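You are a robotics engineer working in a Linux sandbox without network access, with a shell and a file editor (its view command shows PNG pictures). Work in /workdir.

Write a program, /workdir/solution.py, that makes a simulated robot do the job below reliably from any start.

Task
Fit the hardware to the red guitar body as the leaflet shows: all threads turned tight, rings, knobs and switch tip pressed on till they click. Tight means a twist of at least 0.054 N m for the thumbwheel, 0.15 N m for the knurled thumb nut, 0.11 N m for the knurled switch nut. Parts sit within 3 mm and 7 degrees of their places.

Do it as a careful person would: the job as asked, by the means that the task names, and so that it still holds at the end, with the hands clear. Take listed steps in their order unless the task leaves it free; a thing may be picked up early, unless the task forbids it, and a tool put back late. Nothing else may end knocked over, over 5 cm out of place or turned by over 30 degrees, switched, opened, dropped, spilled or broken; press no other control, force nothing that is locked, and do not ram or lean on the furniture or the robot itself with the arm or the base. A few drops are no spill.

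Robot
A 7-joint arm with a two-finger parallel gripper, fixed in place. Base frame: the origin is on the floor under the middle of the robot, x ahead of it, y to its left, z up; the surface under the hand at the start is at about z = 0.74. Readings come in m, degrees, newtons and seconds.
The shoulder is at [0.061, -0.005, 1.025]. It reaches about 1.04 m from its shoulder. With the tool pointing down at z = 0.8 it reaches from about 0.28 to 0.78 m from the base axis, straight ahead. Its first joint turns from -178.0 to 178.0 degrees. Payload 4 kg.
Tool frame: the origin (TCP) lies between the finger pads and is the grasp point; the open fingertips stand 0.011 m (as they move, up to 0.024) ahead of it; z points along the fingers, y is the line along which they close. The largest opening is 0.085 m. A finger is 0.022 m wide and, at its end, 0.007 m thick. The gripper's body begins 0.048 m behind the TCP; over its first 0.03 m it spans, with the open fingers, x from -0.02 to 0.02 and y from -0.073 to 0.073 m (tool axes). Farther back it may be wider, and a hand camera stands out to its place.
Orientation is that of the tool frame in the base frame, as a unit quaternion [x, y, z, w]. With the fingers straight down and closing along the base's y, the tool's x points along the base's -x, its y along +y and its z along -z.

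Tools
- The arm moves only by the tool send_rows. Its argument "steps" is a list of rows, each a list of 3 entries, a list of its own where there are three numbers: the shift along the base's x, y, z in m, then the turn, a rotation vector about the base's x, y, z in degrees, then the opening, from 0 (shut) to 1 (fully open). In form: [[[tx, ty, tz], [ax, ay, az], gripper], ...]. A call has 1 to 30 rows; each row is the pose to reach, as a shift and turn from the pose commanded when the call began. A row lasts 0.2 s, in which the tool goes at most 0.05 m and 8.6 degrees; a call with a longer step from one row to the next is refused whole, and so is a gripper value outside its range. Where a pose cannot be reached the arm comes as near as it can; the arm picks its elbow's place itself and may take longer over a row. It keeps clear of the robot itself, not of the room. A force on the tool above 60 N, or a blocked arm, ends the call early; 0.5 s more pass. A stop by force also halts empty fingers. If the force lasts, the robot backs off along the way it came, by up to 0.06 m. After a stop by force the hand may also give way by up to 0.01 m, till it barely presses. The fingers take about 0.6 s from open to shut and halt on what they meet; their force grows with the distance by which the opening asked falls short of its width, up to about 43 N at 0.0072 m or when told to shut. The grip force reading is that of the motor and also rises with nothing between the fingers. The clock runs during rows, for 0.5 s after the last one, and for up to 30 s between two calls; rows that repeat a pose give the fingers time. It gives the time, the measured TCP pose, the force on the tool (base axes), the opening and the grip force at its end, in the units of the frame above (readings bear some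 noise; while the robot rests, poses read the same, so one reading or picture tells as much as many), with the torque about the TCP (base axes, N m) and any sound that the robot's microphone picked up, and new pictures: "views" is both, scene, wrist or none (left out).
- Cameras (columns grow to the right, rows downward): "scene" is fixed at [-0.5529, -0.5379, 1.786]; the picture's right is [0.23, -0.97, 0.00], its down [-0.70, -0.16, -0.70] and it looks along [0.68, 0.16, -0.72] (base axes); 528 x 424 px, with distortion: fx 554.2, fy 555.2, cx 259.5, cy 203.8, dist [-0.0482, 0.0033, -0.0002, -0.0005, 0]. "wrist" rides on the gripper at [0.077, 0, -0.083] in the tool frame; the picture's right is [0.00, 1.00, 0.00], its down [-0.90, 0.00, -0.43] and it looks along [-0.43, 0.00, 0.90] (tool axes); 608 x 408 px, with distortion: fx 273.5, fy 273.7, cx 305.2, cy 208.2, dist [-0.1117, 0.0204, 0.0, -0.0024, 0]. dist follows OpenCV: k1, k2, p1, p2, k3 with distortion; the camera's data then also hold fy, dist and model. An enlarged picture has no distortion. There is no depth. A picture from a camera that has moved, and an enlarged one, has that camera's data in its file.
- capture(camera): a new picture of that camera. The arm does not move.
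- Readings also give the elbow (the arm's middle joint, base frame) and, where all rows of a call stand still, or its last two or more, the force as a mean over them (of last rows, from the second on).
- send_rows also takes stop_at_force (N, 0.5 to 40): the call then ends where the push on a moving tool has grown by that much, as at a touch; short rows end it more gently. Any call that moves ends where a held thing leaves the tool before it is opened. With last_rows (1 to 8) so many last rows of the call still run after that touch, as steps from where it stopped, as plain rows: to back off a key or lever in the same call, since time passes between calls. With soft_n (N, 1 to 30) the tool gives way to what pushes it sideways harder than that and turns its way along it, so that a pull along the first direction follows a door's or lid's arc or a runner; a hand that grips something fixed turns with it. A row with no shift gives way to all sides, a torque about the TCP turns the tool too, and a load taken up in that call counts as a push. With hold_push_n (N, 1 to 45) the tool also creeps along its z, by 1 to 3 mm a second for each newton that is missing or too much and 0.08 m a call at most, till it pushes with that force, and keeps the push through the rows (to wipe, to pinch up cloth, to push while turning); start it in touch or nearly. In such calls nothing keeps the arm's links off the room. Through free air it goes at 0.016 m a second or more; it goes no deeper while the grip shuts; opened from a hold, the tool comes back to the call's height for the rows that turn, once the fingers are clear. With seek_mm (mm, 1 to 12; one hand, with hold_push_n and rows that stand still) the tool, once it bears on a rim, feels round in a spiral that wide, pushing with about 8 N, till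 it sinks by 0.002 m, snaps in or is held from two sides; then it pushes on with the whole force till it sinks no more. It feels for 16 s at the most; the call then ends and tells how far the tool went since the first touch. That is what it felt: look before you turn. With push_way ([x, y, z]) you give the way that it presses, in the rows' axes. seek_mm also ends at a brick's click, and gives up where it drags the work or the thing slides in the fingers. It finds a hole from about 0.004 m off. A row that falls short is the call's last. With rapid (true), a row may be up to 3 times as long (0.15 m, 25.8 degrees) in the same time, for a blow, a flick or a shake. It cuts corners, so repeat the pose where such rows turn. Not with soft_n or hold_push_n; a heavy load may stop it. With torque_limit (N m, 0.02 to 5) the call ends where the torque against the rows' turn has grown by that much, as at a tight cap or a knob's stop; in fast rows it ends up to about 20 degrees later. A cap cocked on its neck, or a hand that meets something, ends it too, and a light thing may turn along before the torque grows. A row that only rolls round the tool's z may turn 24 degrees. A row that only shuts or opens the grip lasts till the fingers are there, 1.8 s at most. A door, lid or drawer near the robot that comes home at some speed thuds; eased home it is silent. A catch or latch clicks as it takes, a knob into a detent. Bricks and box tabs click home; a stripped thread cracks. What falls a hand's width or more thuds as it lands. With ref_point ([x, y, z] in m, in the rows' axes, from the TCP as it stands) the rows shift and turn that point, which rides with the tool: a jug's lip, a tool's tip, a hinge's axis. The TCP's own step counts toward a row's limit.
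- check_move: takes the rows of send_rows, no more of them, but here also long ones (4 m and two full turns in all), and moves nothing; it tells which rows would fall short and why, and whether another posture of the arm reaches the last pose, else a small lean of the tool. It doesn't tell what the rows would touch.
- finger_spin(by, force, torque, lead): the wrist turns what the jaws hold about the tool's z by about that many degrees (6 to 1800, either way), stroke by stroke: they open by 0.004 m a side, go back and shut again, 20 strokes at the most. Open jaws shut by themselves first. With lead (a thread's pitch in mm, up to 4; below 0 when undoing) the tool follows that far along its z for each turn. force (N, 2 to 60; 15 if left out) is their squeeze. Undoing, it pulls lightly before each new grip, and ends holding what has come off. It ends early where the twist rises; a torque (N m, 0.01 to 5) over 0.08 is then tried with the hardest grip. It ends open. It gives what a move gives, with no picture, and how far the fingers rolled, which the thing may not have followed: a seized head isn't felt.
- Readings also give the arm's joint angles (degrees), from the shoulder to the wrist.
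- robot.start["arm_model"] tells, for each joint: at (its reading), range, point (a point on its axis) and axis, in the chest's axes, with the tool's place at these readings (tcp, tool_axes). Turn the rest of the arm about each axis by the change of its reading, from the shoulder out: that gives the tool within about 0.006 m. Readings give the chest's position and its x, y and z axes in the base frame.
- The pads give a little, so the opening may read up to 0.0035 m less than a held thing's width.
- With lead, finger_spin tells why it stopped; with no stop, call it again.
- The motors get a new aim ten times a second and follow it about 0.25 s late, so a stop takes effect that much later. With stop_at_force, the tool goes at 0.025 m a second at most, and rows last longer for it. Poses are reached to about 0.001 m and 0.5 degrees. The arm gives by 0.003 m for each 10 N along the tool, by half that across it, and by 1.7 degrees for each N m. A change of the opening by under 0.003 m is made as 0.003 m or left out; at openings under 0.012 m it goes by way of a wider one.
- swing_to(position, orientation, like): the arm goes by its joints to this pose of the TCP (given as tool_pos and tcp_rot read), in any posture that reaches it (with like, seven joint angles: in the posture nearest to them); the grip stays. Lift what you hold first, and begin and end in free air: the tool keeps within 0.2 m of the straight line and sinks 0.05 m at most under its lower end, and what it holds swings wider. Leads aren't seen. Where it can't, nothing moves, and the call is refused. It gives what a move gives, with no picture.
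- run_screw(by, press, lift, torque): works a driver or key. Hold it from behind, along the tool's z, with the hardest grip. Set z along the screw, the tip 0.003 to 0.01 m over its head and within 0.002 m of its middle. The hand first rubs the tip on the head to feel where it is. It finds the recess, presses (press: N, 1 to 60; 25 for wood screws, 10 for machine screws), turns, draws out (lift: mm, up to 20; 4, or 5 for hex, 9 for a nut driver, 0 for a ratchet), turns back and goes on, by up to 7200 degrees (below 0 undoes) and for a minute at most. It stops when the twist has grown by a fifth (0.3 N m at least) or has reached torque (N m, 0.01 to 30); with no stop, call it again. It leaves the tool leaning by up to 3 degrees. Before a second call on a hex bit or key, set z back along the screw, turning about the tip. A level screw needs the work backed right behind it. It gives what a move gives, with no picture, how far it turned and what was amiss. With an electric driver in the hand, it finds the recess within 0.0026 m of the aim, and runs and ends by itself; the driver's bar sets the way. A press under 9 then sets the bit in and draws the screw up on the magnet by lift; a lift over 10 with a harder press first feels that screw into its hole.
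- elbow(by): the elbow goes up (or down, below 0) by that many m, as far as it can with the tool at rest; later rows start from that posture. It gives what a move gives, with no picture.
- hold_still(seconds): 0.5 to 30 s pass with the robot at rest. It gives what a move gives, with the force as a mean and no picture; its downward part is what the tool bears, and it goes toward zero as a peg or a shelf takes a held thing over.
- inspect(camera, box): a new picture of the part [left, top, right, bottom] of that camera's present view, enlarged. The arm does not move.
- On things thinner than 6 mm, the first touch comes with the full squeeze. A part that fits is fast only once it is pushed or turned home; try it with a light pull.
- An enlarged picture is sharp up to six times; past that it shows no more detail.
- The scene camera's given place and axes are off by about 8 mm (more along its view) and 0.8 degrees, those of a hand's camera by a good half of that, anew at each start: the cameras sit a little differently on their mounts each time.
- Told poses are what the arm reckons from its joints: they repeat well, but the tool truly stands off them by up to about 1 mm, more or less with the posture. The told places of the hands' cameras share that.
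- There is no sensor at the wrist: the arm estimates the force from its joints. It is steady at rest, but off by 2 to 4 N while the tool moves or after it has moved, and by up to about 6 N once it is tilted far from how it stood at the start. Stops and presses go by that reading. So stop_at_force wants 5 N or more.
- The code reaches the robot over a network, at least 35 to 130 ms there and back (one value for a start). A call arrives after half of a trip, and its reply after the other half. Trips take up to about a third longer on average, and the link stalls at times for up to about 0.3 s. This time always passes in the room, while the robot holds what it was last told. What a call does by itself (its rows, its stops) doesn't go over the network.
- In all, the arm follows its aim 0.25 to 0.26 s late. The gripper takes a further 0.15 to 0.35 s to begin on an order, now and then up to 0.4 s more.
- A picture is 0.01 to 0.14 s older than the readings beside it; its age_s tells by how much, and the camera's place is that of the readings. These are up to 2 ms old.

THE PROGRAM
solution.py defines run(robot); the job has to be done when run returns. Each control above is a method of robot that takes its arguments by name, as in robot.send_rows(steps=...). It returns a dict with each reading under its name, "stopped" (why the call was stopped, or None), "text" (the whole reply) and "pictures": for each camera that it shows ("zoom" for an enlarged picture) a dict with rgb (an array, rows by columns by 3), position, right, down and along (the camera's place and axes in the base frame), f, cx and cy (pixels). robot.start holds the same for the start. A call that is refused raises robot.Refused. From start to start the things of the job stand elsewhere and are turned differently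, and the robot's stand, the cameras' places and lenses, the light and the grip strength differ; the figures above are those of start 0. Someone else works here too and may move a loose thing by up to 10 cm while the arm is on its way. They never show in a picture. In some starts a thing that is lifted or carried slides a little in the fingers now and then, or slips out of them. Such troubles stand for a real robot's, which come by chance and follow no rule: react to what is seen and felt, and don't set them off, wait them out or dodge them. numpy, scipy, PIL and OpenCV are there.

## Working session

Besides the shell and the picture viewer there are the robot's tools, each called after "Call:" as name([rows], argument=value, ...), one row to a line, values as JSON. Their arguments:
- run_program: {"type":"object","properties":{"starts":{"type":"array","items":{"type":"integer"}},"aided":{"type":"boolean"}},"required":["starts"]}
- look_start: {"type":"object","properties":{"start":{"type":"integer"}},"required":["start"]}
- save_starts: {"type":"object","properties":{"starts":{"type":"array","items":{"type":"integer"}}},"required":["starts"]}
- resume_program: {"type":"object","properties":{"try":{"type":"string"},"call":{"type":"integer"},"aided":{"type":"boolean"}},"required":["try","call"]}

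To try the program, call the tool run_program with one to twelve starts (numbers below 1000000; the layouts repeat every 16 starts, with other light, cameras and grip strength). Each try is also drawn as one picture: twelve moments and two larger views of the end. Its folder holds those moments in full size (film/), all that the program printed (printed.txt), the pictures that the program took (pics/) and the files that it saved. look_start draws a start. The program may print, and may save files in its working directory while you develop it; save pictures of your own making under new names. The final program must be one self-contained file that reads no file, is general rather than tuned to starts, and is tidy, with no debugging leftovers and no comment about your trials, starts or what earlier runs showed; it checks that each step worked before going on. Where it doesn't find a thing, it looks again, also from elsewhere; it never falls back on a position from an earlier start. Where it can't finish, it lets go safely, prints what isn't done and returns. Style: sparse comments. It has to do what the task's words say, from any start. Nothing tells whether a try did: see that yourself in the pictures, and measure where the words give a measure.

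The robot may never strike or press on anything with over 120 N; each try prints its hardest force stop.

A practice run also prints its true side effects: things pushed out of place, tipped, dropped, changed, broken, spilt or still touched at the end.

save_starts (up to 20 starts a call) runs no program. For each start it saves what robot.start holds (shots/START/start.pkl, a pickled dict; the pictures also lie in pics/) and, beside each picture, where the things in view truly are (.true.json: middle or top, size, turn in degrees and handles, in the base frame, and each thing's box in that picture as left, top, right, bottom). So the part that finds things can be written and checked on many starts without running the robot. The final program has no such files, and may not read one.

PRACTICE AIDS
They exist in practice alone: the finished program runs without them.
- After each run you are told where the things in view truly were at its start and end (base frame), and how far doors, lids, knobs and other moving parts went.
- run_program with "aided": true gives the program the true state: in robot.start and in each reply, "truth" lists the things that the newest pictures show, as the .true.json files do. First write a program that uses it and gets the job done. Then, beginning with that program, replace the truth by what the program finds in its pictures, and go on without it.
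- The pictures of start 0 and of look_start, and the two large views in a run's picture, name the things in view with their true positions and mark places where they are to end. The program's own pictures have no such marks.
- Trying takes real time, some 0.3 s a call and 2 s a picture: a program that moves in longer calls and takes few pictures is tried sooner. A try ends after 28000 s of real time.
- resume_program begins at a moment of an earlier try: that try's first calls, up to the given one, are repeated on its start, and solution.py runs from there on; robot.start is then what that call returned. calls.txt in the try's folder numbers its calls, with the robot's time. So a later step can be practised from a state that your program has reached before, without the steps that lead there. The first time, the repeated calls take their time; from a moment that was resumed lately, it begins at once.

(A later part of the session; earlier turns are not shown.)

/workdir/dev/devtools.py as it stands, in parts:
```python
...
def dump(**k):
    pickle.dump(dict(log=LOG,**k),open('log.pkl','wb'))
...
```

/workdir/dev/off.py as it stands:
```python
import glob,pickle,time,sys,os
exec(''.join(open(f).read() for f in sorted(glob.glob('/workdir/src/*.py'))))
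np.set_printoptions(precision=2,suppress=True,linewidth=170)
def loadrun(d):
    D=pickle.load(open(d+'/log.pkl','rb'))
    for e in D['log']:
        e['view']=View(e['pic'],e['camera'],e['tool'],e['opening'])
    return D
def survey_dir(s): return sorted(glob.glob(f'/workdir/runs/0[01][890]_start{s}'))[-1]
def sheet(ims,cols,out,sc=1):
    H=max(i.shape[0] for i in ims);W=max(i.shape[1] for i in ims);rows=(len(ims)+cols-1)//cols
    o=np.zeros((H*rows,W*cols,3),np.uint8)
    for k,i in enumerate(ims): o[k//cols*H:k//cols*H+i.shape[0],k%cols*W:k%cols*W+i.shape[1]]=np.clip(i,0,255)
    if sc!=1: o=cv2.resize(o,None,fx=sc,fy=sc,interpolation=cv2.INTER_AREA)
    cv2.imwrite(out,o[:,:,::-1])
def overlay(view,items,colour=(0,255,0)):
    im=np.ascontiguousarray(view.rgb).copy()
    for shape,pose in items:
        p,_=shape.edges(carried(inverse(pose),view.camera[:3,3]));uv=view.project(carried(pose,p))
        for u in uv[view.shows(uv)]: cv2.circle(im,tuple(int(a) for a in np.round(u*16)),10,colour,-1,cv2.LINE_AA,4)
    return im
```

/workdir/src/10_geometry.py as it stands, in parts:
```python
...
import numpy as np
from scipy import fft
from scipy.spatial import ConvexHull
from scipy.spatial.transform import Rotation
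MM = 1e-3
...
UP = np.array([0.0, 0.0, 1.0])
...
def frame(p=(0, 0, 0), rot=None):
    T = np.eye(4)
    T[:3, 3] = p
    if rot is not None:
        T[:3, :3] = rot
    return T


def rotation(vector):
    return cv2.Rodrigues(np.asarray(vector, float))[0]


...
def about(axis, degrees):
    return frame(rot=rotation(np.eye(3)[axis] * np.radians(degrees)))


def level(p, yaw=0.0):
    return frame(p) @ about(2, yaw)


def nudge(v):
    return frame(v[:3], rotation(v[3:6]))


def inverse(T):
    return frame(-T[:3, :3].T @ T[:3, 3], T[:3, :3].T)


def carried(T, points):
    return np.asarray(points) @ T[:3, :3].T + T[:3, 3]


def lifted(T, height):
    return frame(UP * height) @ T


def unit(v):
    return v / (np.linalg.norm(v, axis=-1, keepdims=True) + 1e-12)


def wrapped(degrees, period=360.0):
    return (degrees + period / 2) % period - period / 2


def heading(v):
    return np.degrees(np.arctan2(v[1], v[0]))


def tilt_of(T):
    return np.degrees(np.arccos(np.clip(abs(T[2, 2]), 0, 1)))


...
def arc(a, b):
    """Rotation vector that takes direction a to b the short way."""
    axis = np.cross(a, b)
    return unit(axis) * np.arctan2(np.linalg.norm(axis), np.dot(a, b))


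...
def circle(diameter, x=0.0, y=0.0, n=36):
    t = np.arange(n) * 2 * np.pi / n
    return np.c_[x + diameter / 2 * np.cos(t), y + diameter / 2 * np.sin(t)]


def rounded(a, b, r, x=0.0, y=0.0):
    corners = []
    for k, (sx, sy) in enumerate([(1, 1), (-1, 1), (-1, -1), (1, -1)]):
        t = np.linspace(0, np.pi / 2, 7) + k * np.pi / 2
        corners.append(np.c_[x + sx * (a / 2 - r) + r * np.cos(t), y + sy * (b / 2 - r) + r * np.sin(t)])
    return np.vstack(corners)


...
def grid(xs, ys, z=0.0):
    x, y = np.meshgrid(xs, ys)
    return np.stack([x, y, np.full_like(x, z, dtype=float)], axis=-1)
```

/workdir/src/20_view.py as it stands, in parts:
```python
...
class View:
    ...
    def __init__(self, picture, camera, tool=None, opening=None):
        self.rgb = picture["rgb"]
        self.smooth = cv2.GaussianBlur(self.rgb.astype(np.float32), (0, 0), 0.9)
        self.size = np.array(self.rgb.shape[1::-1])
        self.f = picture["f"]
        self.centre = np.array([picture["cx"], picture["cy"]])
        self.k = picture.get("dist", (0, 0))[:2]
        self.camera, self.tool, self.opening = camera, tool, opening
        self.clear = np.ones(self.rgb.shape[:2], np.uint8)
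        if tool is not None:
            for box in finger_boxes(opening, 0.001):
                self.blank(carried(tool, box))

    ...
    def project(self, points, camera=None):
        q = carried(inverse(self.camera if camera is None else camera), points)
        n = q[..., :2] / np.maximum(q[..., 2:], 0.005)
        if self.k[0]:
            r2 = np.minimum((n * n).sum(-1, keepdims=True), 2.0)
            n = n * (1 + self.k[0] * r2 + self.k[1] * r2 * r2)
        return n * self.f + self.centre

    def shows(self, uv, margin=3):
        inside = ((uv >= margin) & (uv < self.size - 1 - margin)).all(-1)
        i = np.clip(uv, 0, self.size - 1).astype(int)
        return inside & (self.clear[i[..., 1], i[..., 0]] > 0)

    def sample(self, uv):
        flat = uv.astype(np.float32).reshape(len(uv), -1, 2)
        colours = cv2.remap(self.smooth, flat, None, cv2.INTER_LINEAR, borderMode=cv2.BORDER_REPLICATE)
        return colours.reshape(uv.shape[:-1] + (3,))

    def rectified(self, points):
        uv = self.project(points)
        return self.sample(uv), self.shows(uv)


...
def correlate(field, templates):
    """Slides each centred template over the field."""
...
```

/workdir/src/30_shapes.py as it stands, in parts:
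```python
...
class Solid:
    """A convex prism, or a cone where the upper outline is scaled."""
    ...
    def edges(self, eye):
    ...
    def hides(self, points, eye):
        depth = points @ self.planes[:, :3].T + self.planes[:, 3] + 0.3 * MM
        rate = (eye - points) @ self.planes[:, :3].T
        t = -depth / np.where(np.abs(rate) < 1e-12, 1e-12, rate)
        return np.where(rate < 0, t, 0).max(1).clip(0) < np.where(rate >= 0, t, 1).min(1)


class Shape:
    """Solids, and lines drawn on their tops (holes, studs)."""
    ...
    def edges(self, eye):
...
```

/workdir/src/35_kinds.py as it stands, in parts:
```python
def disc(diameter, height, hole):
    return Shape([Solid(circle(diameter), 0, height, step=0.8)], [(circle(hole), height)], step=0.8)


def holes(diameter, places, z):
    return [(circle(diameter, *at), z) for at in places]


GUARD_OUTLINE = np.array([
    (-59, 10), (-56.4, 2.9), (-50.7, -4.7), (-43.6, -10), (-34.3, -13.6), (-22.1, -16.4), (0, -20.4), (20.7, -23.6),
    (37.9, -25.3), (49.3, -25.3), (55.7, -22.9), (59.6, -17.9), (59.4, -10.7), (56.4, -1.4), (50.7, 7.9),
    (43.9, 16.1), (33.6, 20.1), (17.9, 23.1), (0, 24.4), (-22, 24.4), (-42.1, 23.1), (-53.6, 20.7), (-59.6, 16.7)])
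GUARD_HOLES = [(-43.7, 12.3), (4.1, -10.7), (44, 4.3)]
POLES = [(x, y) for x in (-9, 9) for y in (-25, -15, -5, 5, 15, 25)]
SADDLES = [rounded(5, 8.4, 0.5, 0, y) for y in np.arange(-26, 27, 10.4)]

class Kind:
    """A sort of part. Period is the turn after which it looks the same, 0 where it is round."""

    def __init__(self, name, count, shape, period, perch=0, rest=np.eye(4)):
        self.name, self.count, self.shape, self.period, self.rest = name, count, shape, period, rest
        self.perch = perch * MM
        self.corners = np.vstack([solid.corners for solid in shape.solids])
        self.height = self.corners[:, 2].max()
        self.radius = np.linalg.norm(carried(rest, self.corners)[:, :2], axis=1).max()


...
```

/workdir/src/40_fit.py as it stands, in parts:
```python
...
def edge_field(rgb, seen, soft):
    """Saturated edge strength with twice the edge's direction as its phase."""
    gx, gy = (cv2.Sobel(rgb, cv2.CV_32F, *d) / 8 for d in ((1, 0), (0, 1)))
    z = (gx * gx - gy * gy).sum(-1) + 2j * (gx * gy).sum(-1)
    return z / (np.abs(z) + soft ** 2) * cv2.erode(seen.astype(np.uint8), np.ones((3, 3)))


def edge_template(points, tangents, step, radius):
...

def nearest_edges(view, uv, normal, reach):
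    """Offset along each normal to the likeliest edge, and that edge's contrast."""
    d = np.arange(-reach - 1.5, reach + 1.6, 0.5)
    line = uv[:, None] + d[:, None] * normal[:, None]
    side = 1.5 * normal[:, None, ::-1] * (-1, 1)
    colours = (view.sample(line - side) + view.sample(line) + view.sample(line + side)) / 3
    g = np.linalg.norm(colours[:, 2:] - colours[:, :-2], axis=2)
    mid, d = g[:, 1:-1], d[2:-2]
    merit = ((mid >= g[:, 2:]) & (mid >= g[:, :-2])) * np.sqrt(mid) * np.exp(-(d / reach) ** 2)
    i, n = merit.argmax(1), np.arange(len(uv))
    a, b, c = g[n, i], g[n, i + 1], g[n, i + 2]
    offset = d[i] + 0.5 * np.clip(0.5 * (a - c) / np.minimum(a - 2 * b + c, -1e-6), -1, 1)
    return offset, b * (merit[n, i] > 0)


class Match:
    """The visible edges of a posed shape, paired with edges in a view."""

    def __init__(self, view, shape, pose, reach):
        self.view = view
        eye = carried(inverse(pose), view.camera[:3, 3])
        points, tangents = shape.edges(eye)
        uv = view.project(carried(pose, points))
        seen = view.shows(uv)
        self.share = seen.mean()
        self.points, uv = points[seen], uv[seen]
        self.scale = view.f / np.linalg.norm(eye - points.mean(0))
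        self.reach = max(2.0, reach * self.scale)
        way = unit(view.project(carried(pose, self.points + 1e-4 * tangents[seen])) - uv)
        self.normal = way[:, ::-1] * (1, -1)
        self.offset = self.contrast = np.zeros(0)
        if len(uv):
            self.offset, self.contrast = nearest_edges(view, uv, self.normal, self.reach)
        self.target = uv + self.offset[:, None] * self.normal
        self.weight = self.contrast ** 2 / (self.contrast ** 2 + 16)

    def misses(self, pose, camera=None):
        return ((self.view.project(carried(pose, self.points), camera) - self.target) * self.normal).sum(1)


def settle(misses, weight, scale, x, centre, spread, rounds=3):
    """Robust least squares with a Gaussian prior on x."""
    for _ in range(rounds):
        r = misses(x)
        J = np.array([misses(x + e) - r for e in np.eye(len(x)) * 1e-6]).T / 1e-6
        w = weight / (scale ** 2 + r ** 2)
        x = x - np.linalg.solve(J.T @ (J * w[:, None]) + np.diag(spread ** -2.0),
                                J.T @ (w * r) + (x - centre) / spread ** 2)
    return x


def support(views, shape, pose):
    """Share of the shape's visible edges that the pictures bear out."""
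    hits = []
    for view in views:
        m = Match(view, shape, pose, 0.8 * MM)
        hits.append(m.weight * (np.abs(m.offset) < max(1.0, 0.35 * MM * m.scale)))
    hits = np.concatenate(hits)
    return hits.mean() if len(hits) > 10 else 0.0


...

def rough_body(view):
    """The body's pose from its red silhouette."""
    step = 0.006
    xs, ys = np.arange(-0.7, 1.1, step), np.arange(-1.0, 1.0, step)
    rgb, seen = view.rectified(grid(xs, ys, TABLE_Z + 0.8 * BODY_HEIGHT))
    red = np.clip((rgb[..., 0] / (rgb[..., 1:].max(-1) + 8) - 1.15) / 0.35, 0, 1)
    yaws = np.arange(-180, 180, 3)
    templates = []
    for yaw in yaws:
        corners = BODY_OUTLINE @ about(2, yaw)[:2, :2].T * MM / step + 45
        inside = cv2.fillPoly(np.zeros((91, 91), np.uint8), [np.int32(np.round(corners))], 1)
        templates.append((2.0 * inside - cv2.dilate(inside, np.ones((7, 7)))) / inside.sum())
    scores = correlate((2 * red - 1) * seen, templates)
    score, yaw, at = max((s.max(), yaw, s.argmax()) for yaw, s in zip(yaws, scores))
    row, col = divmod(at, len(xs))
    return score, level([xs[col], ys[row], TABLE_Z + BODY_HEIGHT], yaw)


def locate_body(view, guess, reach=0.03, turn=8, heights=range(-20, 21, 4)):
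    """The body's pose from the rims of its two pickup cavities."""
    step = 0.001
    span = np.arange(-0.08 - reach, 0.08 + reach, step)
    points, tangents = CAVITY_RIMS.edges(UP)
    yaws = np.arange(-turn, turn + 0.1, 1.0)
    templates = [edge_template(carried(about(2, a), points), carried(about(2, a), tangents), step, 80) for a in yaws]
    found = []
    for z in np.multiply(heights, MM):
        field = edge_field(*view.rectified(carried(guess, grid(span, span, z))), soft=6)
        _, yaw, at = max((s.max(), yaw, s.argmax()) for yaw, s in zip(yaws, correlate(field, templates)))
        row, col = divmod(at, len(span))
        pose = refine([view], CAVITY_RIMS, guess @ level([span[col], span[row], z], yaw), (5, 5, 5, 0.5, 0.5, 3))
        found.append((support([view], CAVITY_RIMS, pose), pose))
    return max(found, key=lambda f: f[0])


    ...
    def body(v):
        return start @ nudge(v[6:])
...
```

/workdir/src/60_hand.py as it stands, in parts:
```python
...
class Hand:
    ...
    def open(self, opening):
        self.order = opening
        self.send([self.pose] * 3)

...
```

```bash
cd /workdir
python3 - <<'EOF'
import re
p='/workdir/src/40_fit.py';s=open(p).read()
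a=s.index('def nearest_edges');b=s.index('def settle')
s=s[:a]+'''class Match:
    """The visible edges of a posed shape, paired with edges in a view."""

    def __init__(self, view, shape, pose, reach):
        self.view = view
        eye = carried(inverse(pose), view.camera[:3, 3])
        points, tangents = shape.edges(eye)
        uv = view.project(carried(pose, points))
        seen = view.shows(uv) & ~view.screened(carried(pose, points))
        self.points, uv = points[seen], uv[seen]
        self.scale = view.f / np.linalg.norm(eye - points.mean(0))
        self.reach = max(2.0, reach * self.scale)
        if len(uv):
            way = unit(view.project(carried(pose, self.points + 1e-4 * tangents[seen])) - uv)
            self.normal = way[:, ::-1] * (1, -1)
            self.pair(uv)

    def pair(self, uv):
        d = np.arange(-self.reach - 1.5, self.reach + 1.6, 0.5)
        line = uv[:, None] + d[:, None] * self.normal[:, None]
        side = 1.5 * self.normal[:, None, ::-1] * (-1, 1)
        colours = sum(self.view.sample(line + k * side) for k in (-1, 0, 1)) / 3
        g = np.linalg.norm(colours[:, 2:] - colours[:, :-2], axis=2)
        mid, d = g[:, 1:-1], d[2:-2]
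        peaks = ((mid >= g[:, 2:]) & (mid >= g[:, :-2])) * mid
        i, n = (np.sqrt(peaks) * np.exp(-(d / self.reach) ** 2)).argmax(1), np.arange(len(uv))
        a, b, c = g[n, i], g[n, i + 1], g[n, i + 2]
        self.offset = d[i] + 0.5 * np.clip(0.5 * (a - c) / np.minimum(a - 2 * b + c, -1e-6), -1, 1)
        self.target = uv + self.offset[:, None] * self.normal
        self.ridges = peaks ** 2 / (peaks ** 2 + 25)
        self.weight = self.ridges[n, i]

    def misses(self, pose, camera=None):
        return ((self.view.project(carried(pose, self.points), camera) - self.target) * self.normal).sum(1)

    def merits(self, shifts, blur):
        """Summed edge strength for rows of shifts (px) along the normals."""
        sigma = max(1.2, 2 * blur * self.scale)
        ridges = ndimage.gaussian_filter1d(self.ridges, sigma, mode="constant") * sigma * 2.5
        columns = np.clip(np.round(2 * (shifts + self.reach - 0.5)).astype(int), 0, ridges.shape[1] - 1)
        return np.minimum(ridges, 1)[np.arange(len(ridges)), columns].sum(1)


def matches_of(views, shape, pose, reach):
    return [m for m in (Match(view, shape, pose, reach * MM) for view in views) if len(m.points)]


def slopes(function, x):
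    return np.array([function(x + e) - function(x - e) for e in np.eye(len(x)) * 1e-6]).T / 2e-6


'''+s[b:]
s=s.replace('''        r = misses(x)
        J = np.array([misses(x + e) - r for e in np.eye(len(x)) * 1e-6]).T / 1e-6
''','''        r, J = misses(x), slopes(misses, x)
''')
a=s.index('def support');b=s.index('def rough_body')
s=s[:a]+'''def scatter(matches, posed, spread):
    """The best of many trial poses, drawn ever closer together."""
    random, best = np.random.default_rng(0), np.zeros(6)
    rates = [slopes(lambda v: m.misses(posed(v)), best) for m in matches]
    count = sum(len(m.points) for m in matches)
    for width, blur in ((1.0, 0.35), (0.45, 0.22), (0.2, 0.12)):
        trials = np.vstack([best, best + random.normal(size=(1200, 6)) * spread * width])
        merit = sum(m.merits(trials @ J.T, blur * MM) for m, J in zip(matches, rates)) / count
        best = trials[(merit - 0.004 * ((trials / spread) ** 2).sum(1)).argmax()]
    return best


def support(views, shape, pose):
    """Share of the shape's visible edges that the pictures bear out."""
    hits = [m.weight * (np.abs(m.offset) < max(1.0, 0.35 * MM * m.scale)) for m in matches_of(views, shape, pose, 0.7)]
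    hits = np.concatenate(hits + [np.zeros(0)])
    return hits.mean() if len(hits) > 15 else 0.0


def refine(views, shape, pose, spread, axes=np.eye(4), search=True):
    """Fits a pose; spread is its doubt in mm and degrees along axes given in the shape's frame."""
    spread = np.maximum(np.r_[np.multiply(spread[:3], MM), np.radians(spread[3:])], 1e-6)
    x, before, after = np.zeros(6), pose @ axes, inverse(axes)

    def posed(v):
        return before @ nudge(v) @ after
    matches = matches_of(views, shape, pose, 3 * spread[:3].max() / MM + 2) if search else []
    if matches:
        x = scatter(matches, posed, spread)
    for reach in (0.9, 0.6, 0.4):
        matches = matches_of(views, shape, posed(x), reach)
        if matches:
            x = settle(lambda v: np.concatenate([m.misses(posed(v)) for m in matches]),
                       np.concatenate([m.weight for m in matches]),
                       np.concatenate([np.full(len(m.points), max(0.6, m.reach / 4)) for m in matches]),
                       x, np.zeros(6), spread, rounds=2)
    return posed(x)


'''+s[b:]
s=s.replace("(5, 5, 5, 0.5, 0.5, 3))","(1, 1, 3, 0.5, 0.5, 0.7))")
open(p,'w').write(s)
p='/workdir/src/10_geometry.py';s=open(p).read()
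s=s.replace("from scipy import fft\n","from scipy import fft, ndimage\n");open(p,'w').write(s)
p='/workdir/src/20_view.py';s=open(p).read()
s=s.replace("        self.clear = np.ones","        self.screens = []\n        self.clear = np.ones")
s=s.replace('''    def sample(self, uv):''','''    def screened(self, points):
        """Which points lie behind the posed shapes listed in screens."""
        hidden = np.zeros(len(points), bool)
        for shape, pose in self.screens:
            back = inverse(pose)
            for solid in shape.solids:
                hidden |= solid.hides(carried(back, points), carried(back, self.camera[:3, 3]))
        return hidden

    def sample(self, uv):''')
open(p,'w').write(s)
EOF
cat > dev/t_rest.py <<'EOF'
exec(open('/workdir/dev/off.py').read())
ims=[]
for s in (3,9,7):
    D=loadrun(survey_dir(s));body=D['body'];zs=[e['view'] for e in D['log'] if e['tag']=='zone']
    for c,vs in (((-.375,-.02),zs[:3]),((.35,.03),zs[3:])):
        sp=np.arange(-.05,.05,.0002)
        P=carried(body,grid(c[0]+sp,c[1]-sp,-.045+.001));im=np.zeros(P.shape)
        for v in vs:
            rgb,seen=v.rectified(P);im[seen]=rgb[seen]
        im=255*(im/255)**.6
        for k in range(0,500,50): im[k,::4]=(255,0,255);im[::4,k]=(255,0,255)
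        ims.append(im)
sheet([ims[i] for i in (0,2,4,1,3,5)],3,'/workdir/v/a.png')
EOF
python3 dev/t_rest.py
```

```text
(no output)
```

View /workdir/v/a.png

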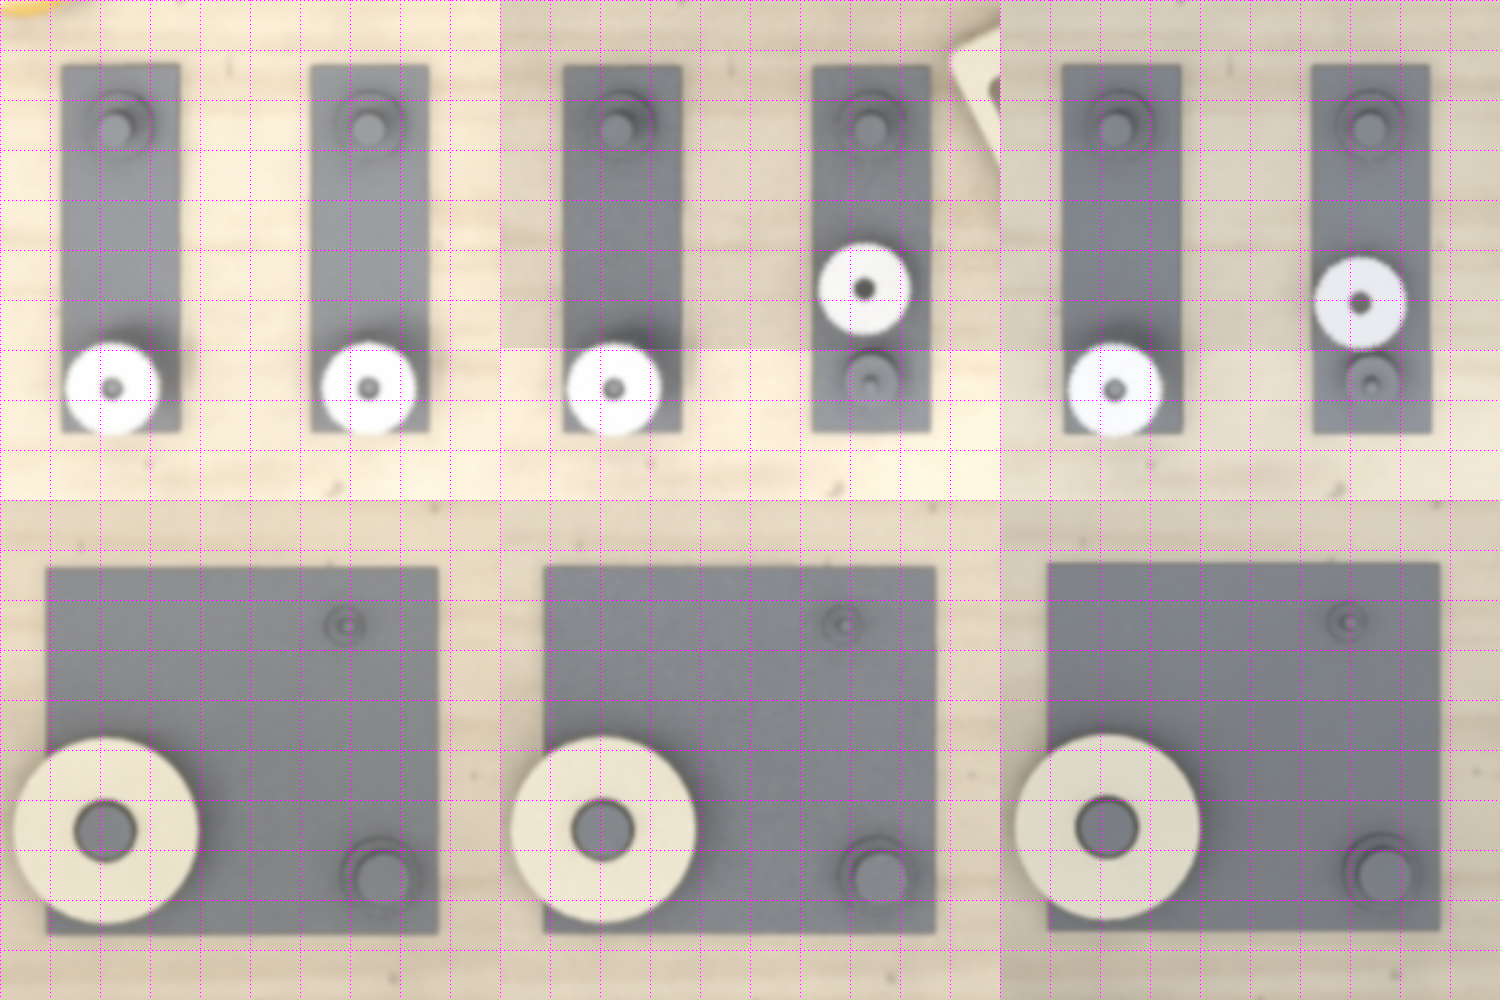

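```bash
cd /workdir && python3 - <<'EOF'
p='/workdir/src/35_kinds.py';s=open(p).read()
a=s.index('class Kind')
s=s[:a]+'''def rest(a, b, pegs):
    """A dark plate with stepped pegs."""
    solids = [Solid(rounded(a, b, 0.1), 0, 1.3, foot=False)]
    for x, y, shoulder, pin in pegs:
        solids += [Solid(circle(shoulder, x, y), 1.3, 8, foot=False), Solid(circle(pin, x, y), 8, 13, foot=False)]
    return Shape(solids)


def blue(rgb):
    return rgb[2] > 1.45 * rgb[0]


def orange(rgb):
    return rgb[0] > 1.2 * rgb[1] and rgb[0] > 1.9 * rgb[2]


def golden(rgb):
    return rgb[0] > 1.5 * rgb[2]


def neutral(rgb):
    return not blue(rgb) and not golden(rgb)


def dark(rgb):
    return neutral(rgb) and rgb.mean() < 135


def pale(rgb):
    return neutral(rgb) and rgb.mean() > 120


class Kind:
    """A sort of thing. Period is the turn after which it looks the same, 0 where it is round."""

    def __init__(self, name, count, shape, period, tint=None, perch=0, lying=np.eye(4)):
        self.name, self.count, self.shape, self.period, self.tint = name, count, shape, period, tint
        self.perch, self.lying = perch * MM, lying
        self.corners = np.vstack([solid.corners for solid in shape.solids])
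        self.height = self.corners[:, 2].max()
        self.width = np.ptp(self.corners[:, :2], axis=0).min()
        self.radius = np.linalg.norm(carried(lying, self.corners)[:, :2], axis=1).max()


WHEEL = Kind("thumbwheel", 2, disc(18, 5, 4.2), 0, perch=4)
THUMB_NUT = Kind("thumb nut", 2, disc(21, 10, 8.4), 0)
SWITCH_NUT = Kind("switch nut", 1, disc(19, 6.5, 12), 0)
WASHER = Kind("switch washer", 1, disc(36, 2, 12.6), 0, pale, perch=6)
KNOB = Kind("knob", 4, Shape([Solid(circle(25), 0, 12.5, step=0.8)]), 0)
TIP = Kind("switch tip", 1, Shape([Solid(circle(10), 0, 13, step=0.6), Solid(circle(10), 13, 17, 0.6, 0.6, False)]),
           360, orange, lying=frame([-0.0085, 0, 0.005]) @ about(1, 90))
PAD = Kind("pad", 2, Shape([Solid(rounded(38, 70, 4), 0, 8)]), 180, blue)
PICKUP = Kind("pickup", 2, Shape([Solid(rounded(38, 70, 4), 0, 22)], holes(5, POLES, 22.3), step=2.0), 180, neutral)
RING = Kind("ring", 2, Shape([Solid(rounded(48, 88, 3), 0, 7)], [(rounded(39.2, 71.2, 3), 7)], step=1.5), 180, pale)
TAILPIECE = Kind("tailpiece", 1, Shape(
    [Solid(rounded(18.2, 103, 9), 0, 8), Solid(rounded(18, 58.5, 2), 8, 15, foot=False)],
    holes(9.1, [(0, -41), (0, 41)], 8), step=0.7), 180)
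BRIDGE = Kind("bridge", 1, Shape(
    [Solid(rounded(12.4, 87.4, 6.1), 0, 10)] + [Solid(saddle, 10, 13.5, foot=False) for saddle in SADDLES],
    holes(5, [(0, -37), (0, 37)], 10), step=0.6), 180)
GUARD = Kind("pickguard", 1, Shape([Solid(GUARD_OUTLINE, 0, 3)], holes(5.1, GUARD_HOLES, 3), step=0.5), 360, pale, 8)
KINDS = [GUARD, RING, PICKUP, PAD, TAILPIECE, BRIDGE, WASHER, THUMB_NUT, SWITCH_NUT, WHEEL, KNOB, TIP]
RESTS = [Kind("strip", 2, rest(23.8, 73.5, [(0, 24.7, 14, 7), (0, -25.3, 10.6, 3)]), 360, dark),
         Kind("plate", 1, rest(78.5, 73.5, [(-27.3, -15, 19, 11), (27, -24.8, 16, 11), (20.4, 24.7, 8.6, 3)]),
              360, dark)]
'''
open(p,'w').write(s)
EOF
cat > src/45_find.py <<'EOF'


# ---------------------------------------------------------------- finding parts

class Part:
    """A thing of some kind, where it was last seen."""

    def __init__(self, kind, pose, views, likeness=1.0):
        self.kind, self.pose, self.views = kind, pose, views
        self.score = (likeness + support(views, kind.shape, pose)) / 2
        self.colour = colour_of(views, kind, pose)

    @property
    def middle(self):
        return carried(self.pose, UP * self.kind.height / 2)

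    def clashes(self, other):
        """Whether the two sightings cannot both be true."""
        kinds = {self.kind, other.kind}
        if len(kinds) > 1 and (kinds & set(RESTS) or RING in kinds and not kinds & {PAD, PICKUP}):
            return False
        small, large = sorted((self, other), key=lambda part: part.kind.radius)
        outline = carried(large.pose, large.kind.corners)[:, :2] / MM
        inside = cv2.pointPolygonTest(cv2.convexHull(np.float32(outline)), tuple(small.middle[:2] / MM), True)
        return inside > -0.2 * small.kind.width / MM


def mosaic_edges(views, points):
    field = np.zeros(points.shape[:2], np.complex64)
    for view in views:
        rgb, seen = view.rectified(points)
        if seen.any():
            edges = edge_field(rgb, seen, soft=5)
            field = np.where(np.abs(edges) > np.abs(field), edges, field)
    return field


def colour_of(views, kind, pose):
    """Median colour of a part's upper side."""
    scale = {RING: (0.9, 0.91, 1), TIP: (0.5, 0.5, 0.5)}.get(kind, (0.82, 0.82, 1))
    points = carried(pose, kind.shape.solids[0].upper * scale)
    colours = np.vstack([rgb[seen] for rgb, seen in (view.rectified(points) for view in views)])
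    return np.median(colours, 0) if len(colours) else np.full(3, np.nan)


def candidates(views, kind, region, half, count):
    """Likely poses of a kind lying within half (x, y) of a level frame on the surface."""
    step = np.clip(kind.radius / 18, 0.0006, 0.0016)
    points, tangents = kind.shape.edges(carried(inverse(kind.lying), 10 * UP))
    points, tangents = carried(kind.lying, points), tangents @ kind.lying[:3, :3].T
    z = 0.006 if kind is TIP else points[:, 2].min()
    face = (points[:, 2] < z + (0.01 if kind is TIP else 0.001)) & (np.abs(tangents[:, 2]) < 0.7)
    period = 180 if kind in RESTS else kind.period
    yaws = np.arange(0, period or 1, np.degrees(1.6 * step / kind.radius))
    radius = int(kind.radius / step) + 3
    templates = [edge_template(carried(about(2, a), points[face]), carried(about(2, a), tangents[face]), step, radius)
                 for a in yaws]
    xs, ys = (np.arange(-h - kind.radius, h + kind.radius, step) for h in half)
    field = mosaic_edges(views, carried(region, grid(xs, ys, z + kind.perch)))
    best, turn = np.full(field.shape, -1.0), np.zeros(field.shape)
    for yaw, score in zip(yaws, correlate(field, templates)):
        turn[score > best] = yaw
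        best = np.maximum(best, score)
    found = []
    while len(found) < count and best.max() > 0.4:
        row, col = divmod(best.argmax(), len(xs))
        pose = region @ level([xs[col], ys[row], kind.perch], turn[row, col]) @ kind.lying
        if kind.tint is None or kind.tint(colour_of(views, kind, pose)):
            found.append((best.max(), pose))
        cv2.circle(best, (int(col), int(row)), int(0.008 / step), -1.0, -1)
    return found


def fit_part(views, kind, pose, floor):
    """Fits a loose part: flat on the floor if the pictures allow that, else perched or tilted."""
    middle = frame(UP * kind.height / 2)
    axes = middle @ frame(rot=kind.lying[:3, :3].T) if kind.period else middle
    centre = pose @ axes
    if not kind.period:
        pose = pose @ frame(rot=rotation(arc(UP, UP)))
    flat = level(centre[:3, 3], heading(centre[:3, 0])) @ inverse(axes)
    turn = min(8.0, np.degrees(0.001 / kind.radius)) if kind.period else 0
    grounded = lifted(flat, floor - carried(flat, kind.corners)[:, 2].min())
    tries = [(0.05, grounded, (1, 1, 0.2, 0.1, 0.1, turn))]
    if kind in RESTS or kind is TIP:
        tries += [(0.05, grounded @ axes @ about(2, 180) @ inverse(axes), tries[0][2])]
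    else:
        tries += [(0.0, pose, (1, 1, 2.5, 3, 3, turn))]
    if kind.perch:
        tries += [(0.02, lifted(flat, floor + z - flat[2, 3]), (1, 1, 0.2, 0.1, 0.1, turn)) for z in (0.0013, 0.008)]
    if kind in (WHEEL, WASHER):
        tilt = np.radians(25 if kind is WHEEL else 12)
        tries += [(0.0, flat @ axes @ nudge([0, 0, 0, tilt * np.cos(a), tilt * np.sin(a), 0]) @ inverse(axes),
                   (0.7, 0.7, 2, 5, 5, 0)) for a in np.arange(6) * np.pi / 3]
    fits = [(bonus, refine(views, kind.shape, start, spread, axes)) for bonus, start, spread in tries]
    return max(fits, key=lambda fit: fit[0] + support(views, kind.shape, fit[1]))[1]


def sightings(views, kinds, region, half):
    found = []
    for kind in kinds:
        for likeness, pose in candidates(views, kind, region, half, kind.count + 1):
            if likeness > 0.55:
                found.append(Part(kind, fit_part(views, kind, pose, region[2, 3]), views, likeness))
    return found


def sifted(found, known=()):
    """The best sightings that agree with each other and with the number of each kind."""
    kept = []
    for part in sorted(found, key=lambda p: -p.score):
        have = sum(other.kind is part.kind for other in kept + list(known))
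        if part.score > 0.6 and have < part.kind.count and not any(part.clashes(other) for other in kept):
            kept.append(part)
    return kept
EOF
sed -i '/if not kind.period:/,+1{/if not kind.period:/d;/rotation(arc(UP, UP))/d}' src/45_find.py
cat > dev/t_find.py <<'EOF'
exec(open('/workdir/dev/off.py').read())
NM={'pickup pad':PAD,'silver pickup':PICKUP,'black pickup':PICKUP,'guitar bridge':BRIDGE,'tailpiece':TAILPIECE,'switch washer':WASHER,'pickguard':GUARD,'pickup ring':RING,'thumbwheel':WHEEL,'knurled thumb nut':THUMB_NUT,'gold knob':KNOB}
for s in map(int,sys.argv[1:]):
    D=loadrun(survey_dir(s));body=D['body'];zs=[e['view'] for e in D['log'] if e['tag']=='zone']
    t0=time.time();found=[]
    for side,vs in((-.345,zs[:3]),(.315,zs[3:])): found+=sightings(vs,KINDS+RESTS,body@frame([side,.06,-.045]),(.13,.27))
    kept=sifted(found);out=[]
    for kind in KINDS+RESTS:
        ps=[p for p in kept if p.kind is kind]
        if len(ps)!=kind.count: out.append(f'MISSING {kind.name}')
        for p in ps:
            ts=[t for t in D['truth'] if NM[t['name']] is kind]
            t=min(ts,key=lambda t:np.linalg.norm(p.middle-t['centre'])) if ts else None
            d=(p.middle-t['centre'])*1e3 if t else None
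            if t and np.linalg.norm(d)<20:
                if np.abs(d).max()>1.6 or abs(tilt_of(p.pose)-t['tilt'])>3 or p.score<.8 or t['tilt']>3: out.append(f"{kind.name} s{p.score:.2f} d{d.round(1)} tilt {tilt_of(p.pose):.0f}/{t['tilt']}")
            elif kind not in(KNOB,TIP,SWITCH_NUT,*RESTS): out.append(f'WRONG {kind.name}')
            elif p.score<.8: out.append(f'{kind.name} s{p.score:.2f} {p.colour.astype(int)}')
            if kind in RESTS and abs(wrapped(heading(p.pose[:3,0])-heading(body[:3,0])))>2: out.append(kind.name+' flipped')
    rej=[p for p in found if p not in kept and not any(p.clashes(k) for k in kept)]
    print(s,f'{time.time()-t0:.0f}s','; '.join(out),'| free rejects',[(p.kind.name,round(p.score,2)) for p in rej if p.score>.55])
    sheet([overlay(v,[(p.kind.shape,p.pose) for p in kept],(255,0,255)) for v in zs],2,f'/workdir/v/find{s}.png')
    pickle.dump([(p.kind.name,p.pose,p.colour,p.score) for p in kept],open(f'/workdir/v/find{s}.pkl','wb'))
EOF
export OMP_NUM_THREADS=1 OPENBLAS_NUM_THREADS=1; (python3 dev/t_find.py 0 1 2 3 4 5 6 7 > v/o1.txt 2>&1 &  python3 dev/t_find.py 8 9 10 11 12 13 14 15 > v/o2.txt 2>&1; wait); cat v/o1.txt v/o2.txt
```

```text
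0 11s ring s0.96 d[-1.  -0.8 -3.1] tilt 3/0; pickup s0.85 d[-0.2  1.  -3. ] tilt 1/0; pickup s0.73 d[-1.   0.4 -3.2] tilt 2/0; pad s0.82 d[ 1.4 -3.3  3.5] tilt 1/0; tailpiece s0.78 d[-1.   0.1  2.4] tilt 4/0; switch washer s0.99 d[-0.9  0.2 -5. ] tilt 0/11; thumbwheel s0.98 d[ 0.3  1.3 -5.3] tilt 12/0; thumbwheel s0.94 d[-0.8  0.4 -7.4] tilt 16/25; knob s0.85 d[-1.3  0.4 -6.5] tilt 3/0; knob s0.84 d[-0.3 -0.6 -4.2] tilt 2/0; switch tip s0.62 [232 168  73] | free rejects [('plate', np.float64(0.55))]
1 10s ring s0.96 d[-0.3 -0.6 -3.2] tilt 3/0; ring s0.93 d[ 0.2 -0.5 -4.5] tilt 2/1; pickup s0.84 d[-0.9  0.7 -3.1] tilt 1/0; pickup s0.75 d[-1.3  1.3 -6.7] tilt 3/0; pad s0.89 d[2.1 2.2 3.5] tilt 4/0; pad s0.83 d[ 1.6 -0.6  0. ] tilt 0/0; tailpiece s0.90 d[ 0.9  0.4 -2.8] tilt 9/0; bridge s0.69 d[-0.3  1.1 -0.3] tilt 0/0; thumbwheel s0.98 d[-1.6  1.2 -7.2] tilt 16/0; thumbwheel s0.98 d[-1.2  0.3 -5. ] tilt 12/0; knob s0.90 d[ 1.7  0.2 -6.9] tilt 4/0; knob s0.89 d[-0.8 -0.4 -4.6] tilt 4/0; switch tip s0.62 [217 149  61]; strip s0.80 [82 89 93]; plate s0.69 [ 99 107 107] | free rejects [('plate', np.float64(0.57))]
2 10s pickguard s0.94 d[ 1.7 -0.7  0.6] tilt 0/0; pickup s0.84 d[-0.7  0.4 -4.3] tilt 2/0; pickup s0.79 d[ 1.2 -0.2 -0.5] tilt 0/0; pad s0.85 d[ 3.2 -2.1  9. ] tilt 6/0; pad s0.82 d[ 5.2 -2.   6.4] tilt 3/0; tailpiece s0.70 d[0.5 0.8 0.7] tilt 0/0; thumbwheel s0.98 d[-0.   2.4 -7.4] tilt 15/0; thumbwheel s0.90 d[ 0.4  0.1 -4.4] tilt 12/31; knob s0.86 d[ 1.2 -2.2 -8.5] tilt 4/0; knob s0.84 d[ 2.  -1.4 -5.9] tilt 1/0; switch tip s0.67 [251 176  88]; strip s0.79 [84 86 95]; plate s0.72 [78 79 86] | free rejects [('plate', np.float64(0.56))]
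3 10s ring s0.95 d[-0.6  1.6 -7.9] tilt 7/0; pickup s0.80 d[-0.6 -0.8 -2.7] tilt 3/0; pickup s0.75 d[-1.1 -0.1 -0.3] tilt 0/0; pad s0.86 d[ 5.8 -3.   8.7] tilt 0/0; pad s0.82 d[ 1.2 -1.6  4.1] tilt 3/0; tailpiece s0.74 d[-0.3 -1.   0.3] tilt 0/0; bridge s0.83 d[-1.5  2.2 -7.9] tilt 2/0; thumbwheel s0.97 d[-1.6  0.9 -6.5] tilt 15/0; thumbwheel s0.97 d[-0.7  1.1 -7.6] tilt 17/0; MISSING knob; knob s0.92 d[ 0.1 -1.7 -7.3] tilt 4/0; knob s0.83 d[ 0.3  1.  -2.8] tilt 9/0; switch tip s0.67 [246 176  86]; strip s0.79 [110 112 115]; plate s0.75 [91 93 95] | free rejects [('plate', np.float64(0.57))]
4 10s ring s0.89 d[-0.6  0.4 -2.6] tilt 0/1; pickup s0.79 d[-1.1 -0.5 -4.1] tilt 1/0; pickup s0.78 d[ 0.1 -0.2 -3.9] tilt 1/0; pad s0.83 d[ 2.2 -1.8  8.8] tilt 3/0; pad s0.79 d[1.4 1.4 1.7] tilt 3/0; switch washer s0.99 d[-0.8  0.8 -4.8] tilt 0/11; thumbwheel s0.99 d[-0.6  0.5 -2.6] tilt 12/0; thumbwheel s0.97 d[-1.6 -0.4 -5. ] tilt 11/0; knob s0.89 d[-1.1  0.8 -4.3] tilt 6/0; knob s0.75 d[-0.2 -1.2 -0.9] tilt 0/0; switch tip s0.62 [220 152  75]; plate s0.79 [79 86 93] | free rejects [('plate', np.float64(0.61))]
5 10s ring s0.97 d[-0.1  0.8 -4.8] tilt 5/0; pickup s0.79 d[-0.9  1.2 -3.4] tilt 1/0; pickup s0.77 d[-1.5  1.1 -5. ] tilt 1/0; pad s0.89 d[ 0.3 -1.6  7.7] tilt 1/0; pad s0.79 d[1.1 1.4 3.9] tilt 2/0; thumbwheel s0.98 d[-1.2  0.6 -3.6] tilt 11/0; thumbwheel s0.95 d[-0.1 -0.6 -0.9] tilt 13/10; knob s0.95 d[ 0.9 -1.1 -5.5] tilt 4/0; knob s0.94 d[ 1.2 -1.  -6.2] tilt 4/0; switch tip s0.71 [250 193  91]; plate s0.78 [95 95 99] | free rejects [('plate', np.float64(0.56))]
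6 10s ring s0.89 d[-0.3  0.3 -2.1] tilt 2/2; pickup s0.86 d[-2.2 -0.6 -4.5] tilt 1/0; pickup s0.77 d[-0.1  0.2 -0.2] tilt 0/0; pad s0.85 d[-2.7 -2.6  6.5] tilt 2/0; pad s0.83 d[-0.8 -1.8  8.7] tilt 1/0; tailpiece s0.67 d[-1.6 -1.7  3.6] tilt 4/0; bridge s0.69 d[ 1.  -0.6 -0.3] tilt 0/0; MISSING thumbwheel; thumbwheel s0.97 d[-0.8 -1.1 -4.3] tilt 13/0; knob s0.86 d[ 0.3 -0.3 -9.2] tilt 2/4; knob s0.73 d[-1.6  0.6 -1.5] tilt 5/0; switch tip s0.63 [245 164  81]; strip s0.79 [103 103 109]; strip s0.73 [ 99  98 103]; plate s0.72 [86 86 92] | free rejects []
7 10s pickup s0.81 d[-0.6 -0.2 -2.9] tilt 1/0; pickup s0.69 d[ 0.7  0.6 -0.6] tilt 0/0; pad s0.91 d[ 0.8 -4.8  4.7] tilt 4/0; pad s0.82 d[ 0.1 -2.6  3.2] tilt 3/0; tailpiece s0.67 d[-0.8  0.4  0.5] tilt 0/0; bridge s0.93 d[ 0.7 -0.4 -5. ] tilt 5/0; thumbwheel s0.99 d[-0.8  0.6 -2.8] tilt 14/0; thumbwheel s0.98 d[-0.9  2.  -7.2] tilt 16/0; knob s0.91 d[ 1.3 -0.7 -7.1] tilt 4/0; knob s0.91 d[ 0.9 -1.1 -5.1] tilt 3/0; switch tip s0.60 [218 152  65]; strip s0.80 [82 87 94]; plate s0.75 [78 83 89] | free rejects [('plate', np.float64(0.57))]
8 11s pickup s0.81 d[-0.9  2.  -5.1] tilt 1/0; pickup s0.81 d[ 0.8 -0.5 -2.6] tilt 5/0; pad s0.91 d[ 3.7 -1.8  4. ] tilt 4/0; tailpiece s0.76 d[-0.3  0.4  0.1] tilt 0/0; MISSING thumb nut; thumbwheel s0.98 d[-1.   1.8 -7. ] tilt 15/0; thumbwheel s0.90 d[ 0.1  0.5 -2.6] tilt 0/9; knob s0.87 d[ 0.9  1.9 -8.8] tilt 4/0; knob s0.85 d[ 1.3  0.4 -5.8] tilt 4/0; switch tip s0.65 [203 141  65]; plate s0.75 [77 86 96] | free rejects [('plate', np.float64(0.59))]
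9 10s ring s0.97 d[ 0.   1.2 -3.2] tilt 3/0; pickup s0.87 d[-2.   1.7 -6. ] tilt 1/0; pickup s0.74 d[-0.2  1.4 -0.6] tilt 0/0; pad s0.86 d[ 2.9 -2.6 10.9] tilt 4/0; pad s0.84 d[1.5 0.1 4.1] tilt 5/0; tailpiece s0.73 d[-1.1  0.9  0.4] tilt 0/0; bridge s0.76 d[-0.9  0.2 -0.4] tilt 0/0; thumbwheel s0.99 d[-1.   0.3 -3.6] tilt 11/0; thumbwheel s0.99 d[-0.5  2.1 -7.6] tilt 16/0; knob s0.91 d[-1.7  1.6 -8.1] tilt 4/0; knob s0.86 d[-1.  -1.2 -9.9] tilt 4/0; switch tip s0.68 [221 141  52]; strip s0.79 [87 89 94]; plate s0.74 [87 90 95] | free rejects [('plate', np.float64(0.57))]
10 9s ring s0.96 d[-0.2 -0.6 -6.5] tilt 6/0; pickup s0.80 d[ 0.5  0.3 -3.7] tilt 2/0; pickup s0.66 d[ 2.9 -1.2  3. ] tilt 3/0; pad s0.85 d[ 3.2 -1.   0.4] tilt 0/0; tailpiece s0.67 d[1.5 0.3 0.6] tilt 0/0; thumbwheel s0.99 d[ 1.1  0.8 -3.9] tilt 12/0; thumbwheel s0.99 d[-0.2  0.9 -5.6] tilt 12/0; MISSING knob; knob s0.78 d[ 0.8 -1.  -0.8] tilt 0/0; switch tip s0.62 [222 148  60]; strip s0.77 [80 86 92]; plate s0.75 [83 89 94] | free rejects []
11 10s ring s0.77 d[-1.4 -0.3 -1.2] tilt 0/1; pickup s0.83 d[-0.5  0.6 -5.8] tilt 1/0; pickup s0.75 d[-2.2  1.2 -7.1] tilt 1/0; pad s0.86 d[ 2.5 -3.1  7.5] tilt 7/0; tailpiece s0.73 d[ 1.6 -2.7  0.5] tilt 0/0; bridge s0.77 d[ 0.6 -1.1 -0.2] tilt 0/0; MISSING thumb nut; thumbwheel s0.98 d[ 0.9 -0.9 -2. ] tilt 13/0; thumbwheel s0.95 d[ 0.4 -0.6 -4.4] tilt 12/0; knob s0.91 d[-3.5  1.2 -6. ] tilt 4/0; knob s0.85 d[ 2.2  0.4 -8.2] tilt 8/0; switch tip s0.66 [238 172  78]; strip s0.78 [100 111 118]; strip s0.74 [100 111 118]; plate s0.76 [ 83  93 101] | free rejects []
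12 9s ring s0.93 d[-1.7  0.1 -0.1] tilt 0/0; pickup s0.81 d[-2.8 -0.  -3.3] tilt 1/0; pickup s0.76 d[-1.  -0.5 -4.5] tilt 1/0; pad s0.78 d[-0.9 -1.2 -0.2] tilt 0/0; tailpiece s0.75 d[-0.8  1.2 -0.3] tilt 5/0; bridge s0.77 d[-0.7  0.3 -0.4] tilt 0/0; switch washer s0.99 d[ 0.1 -0.7 -5. ] tilt 0/12; thumbwheel s0.99 d[-2.2  0.3 -4.4] tilt 12/0; thumbwheel s0.97 d[-2.5 -0.  -7.4] tilt 11/0; MISSING knob; knob s0.88 d[-0.3 -0.5 -3.9] tilt 4/0; knob s0.78 d[ 0.1  0.4 -4.4] tilt 4/0; switch tip s0.64 [222 153  70] | free rejects [('strip', np.float64(0.56)), ('plate', np.float64(0.6))]
13 9s pickup s0.87 d[-0.9  0.2 -3.9] tilt 1/0; pickup s0.70 d[ 0.1  0.1 -0.2] tilt 0/0; pad s0.96 d[-1.7  2.  -6.3] tilt 1/0; pad s0.80 d[ 1.4 -1.7 -1. ] tilt 3/0; switch washer s0.99 d[-0.1 -0.3 -3.7] tilt 0/13; thumbwheel s0.98 d[-1.7 -0.3 -5.4] tilt 13/0; thumbwheel s0.98 d[-0.8  1.  -6.7] tilt 18/0; knob s0.82 d[ 1.2 -1.  -9.4] tilt 4/0; switch tip s0.61 [212 127  47]; strip s0.78 [93 91 92]; strip s0.77 [89 87 89] | free rejects [('plate', np.float64(0.55))]
14 10s ring s0.97 d[-0.1  0.3 -4.3] tilt 2/0; pickup s0.76 d[-0.   0.1 -0.3] tilt 0/0; pickup s0.71 d[ 1.6 -0.8  0.8] tilt 4/0; pad s0.97 d[-2.8  1.2 -8.8] tilt 1/0; pad s0.91 d[ 0.   0.8 -5.7] tilt 6/0; bridge s0.86 d[1.2 1.  2.1] tilt 10/0; switch washer s0.99 d[-0.3 -0.4 -4.8] tilt 0/12; MISSING thumb nut; thumbwheel s0.98 d[-1.  2. -8.] tilt 17/0; thumbwheel s0.98 d[-1.2  1.2 -6.5] tilt 14/0; knob s0.90 d[-1.4  1.6 -7.4] tilt 5/0; knob s0.82 d[  0.5  -2.3 -10.6] tilt 4/0; switch tip s0.68 [235 167  72]; strip s0.80 [ 91 100 114]; strip s0.68 [ 92 101 113] | free rejects []
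15 9s ring s0.97 d[ 1.2  0.6 -2.7] tilt 3/0; pickup s0.71 d[-0.6  0.7 -0.6] tilt 0/0; pickup s0.69 d[ 0.2 -0.1 -0.5] tilt 0/0; pad s0.93 d[-0.1  0.4 -5.8] tilt 5/0; pad s0.90 d[ 1.9 -1.3  6.6] tilt 6/0; tailpiece s0.69 d[ 1.   1.4 -0. ] tilt 4/0; thumbwheel s0.99 d[-0.2  1.4 -1.2] tilt 14/0; thumbwheel s0.98 d[-1.   1.5 -6.2] tilt 15/0; knob s0.90 d[  1.2   1.9 -10.5] tilt 5/0; knob s0.89 d[-0.   1.2 -4.3] tilt 4/0; knob s0.75 [58 59 60]; MISSING switch tip; strip s0.78 [ 98 101 108]; plate s0.64 [85 87 92] | free rejects [('plate', np.float64(0.57)), ('switch tip', np.float64(0.56))]
```

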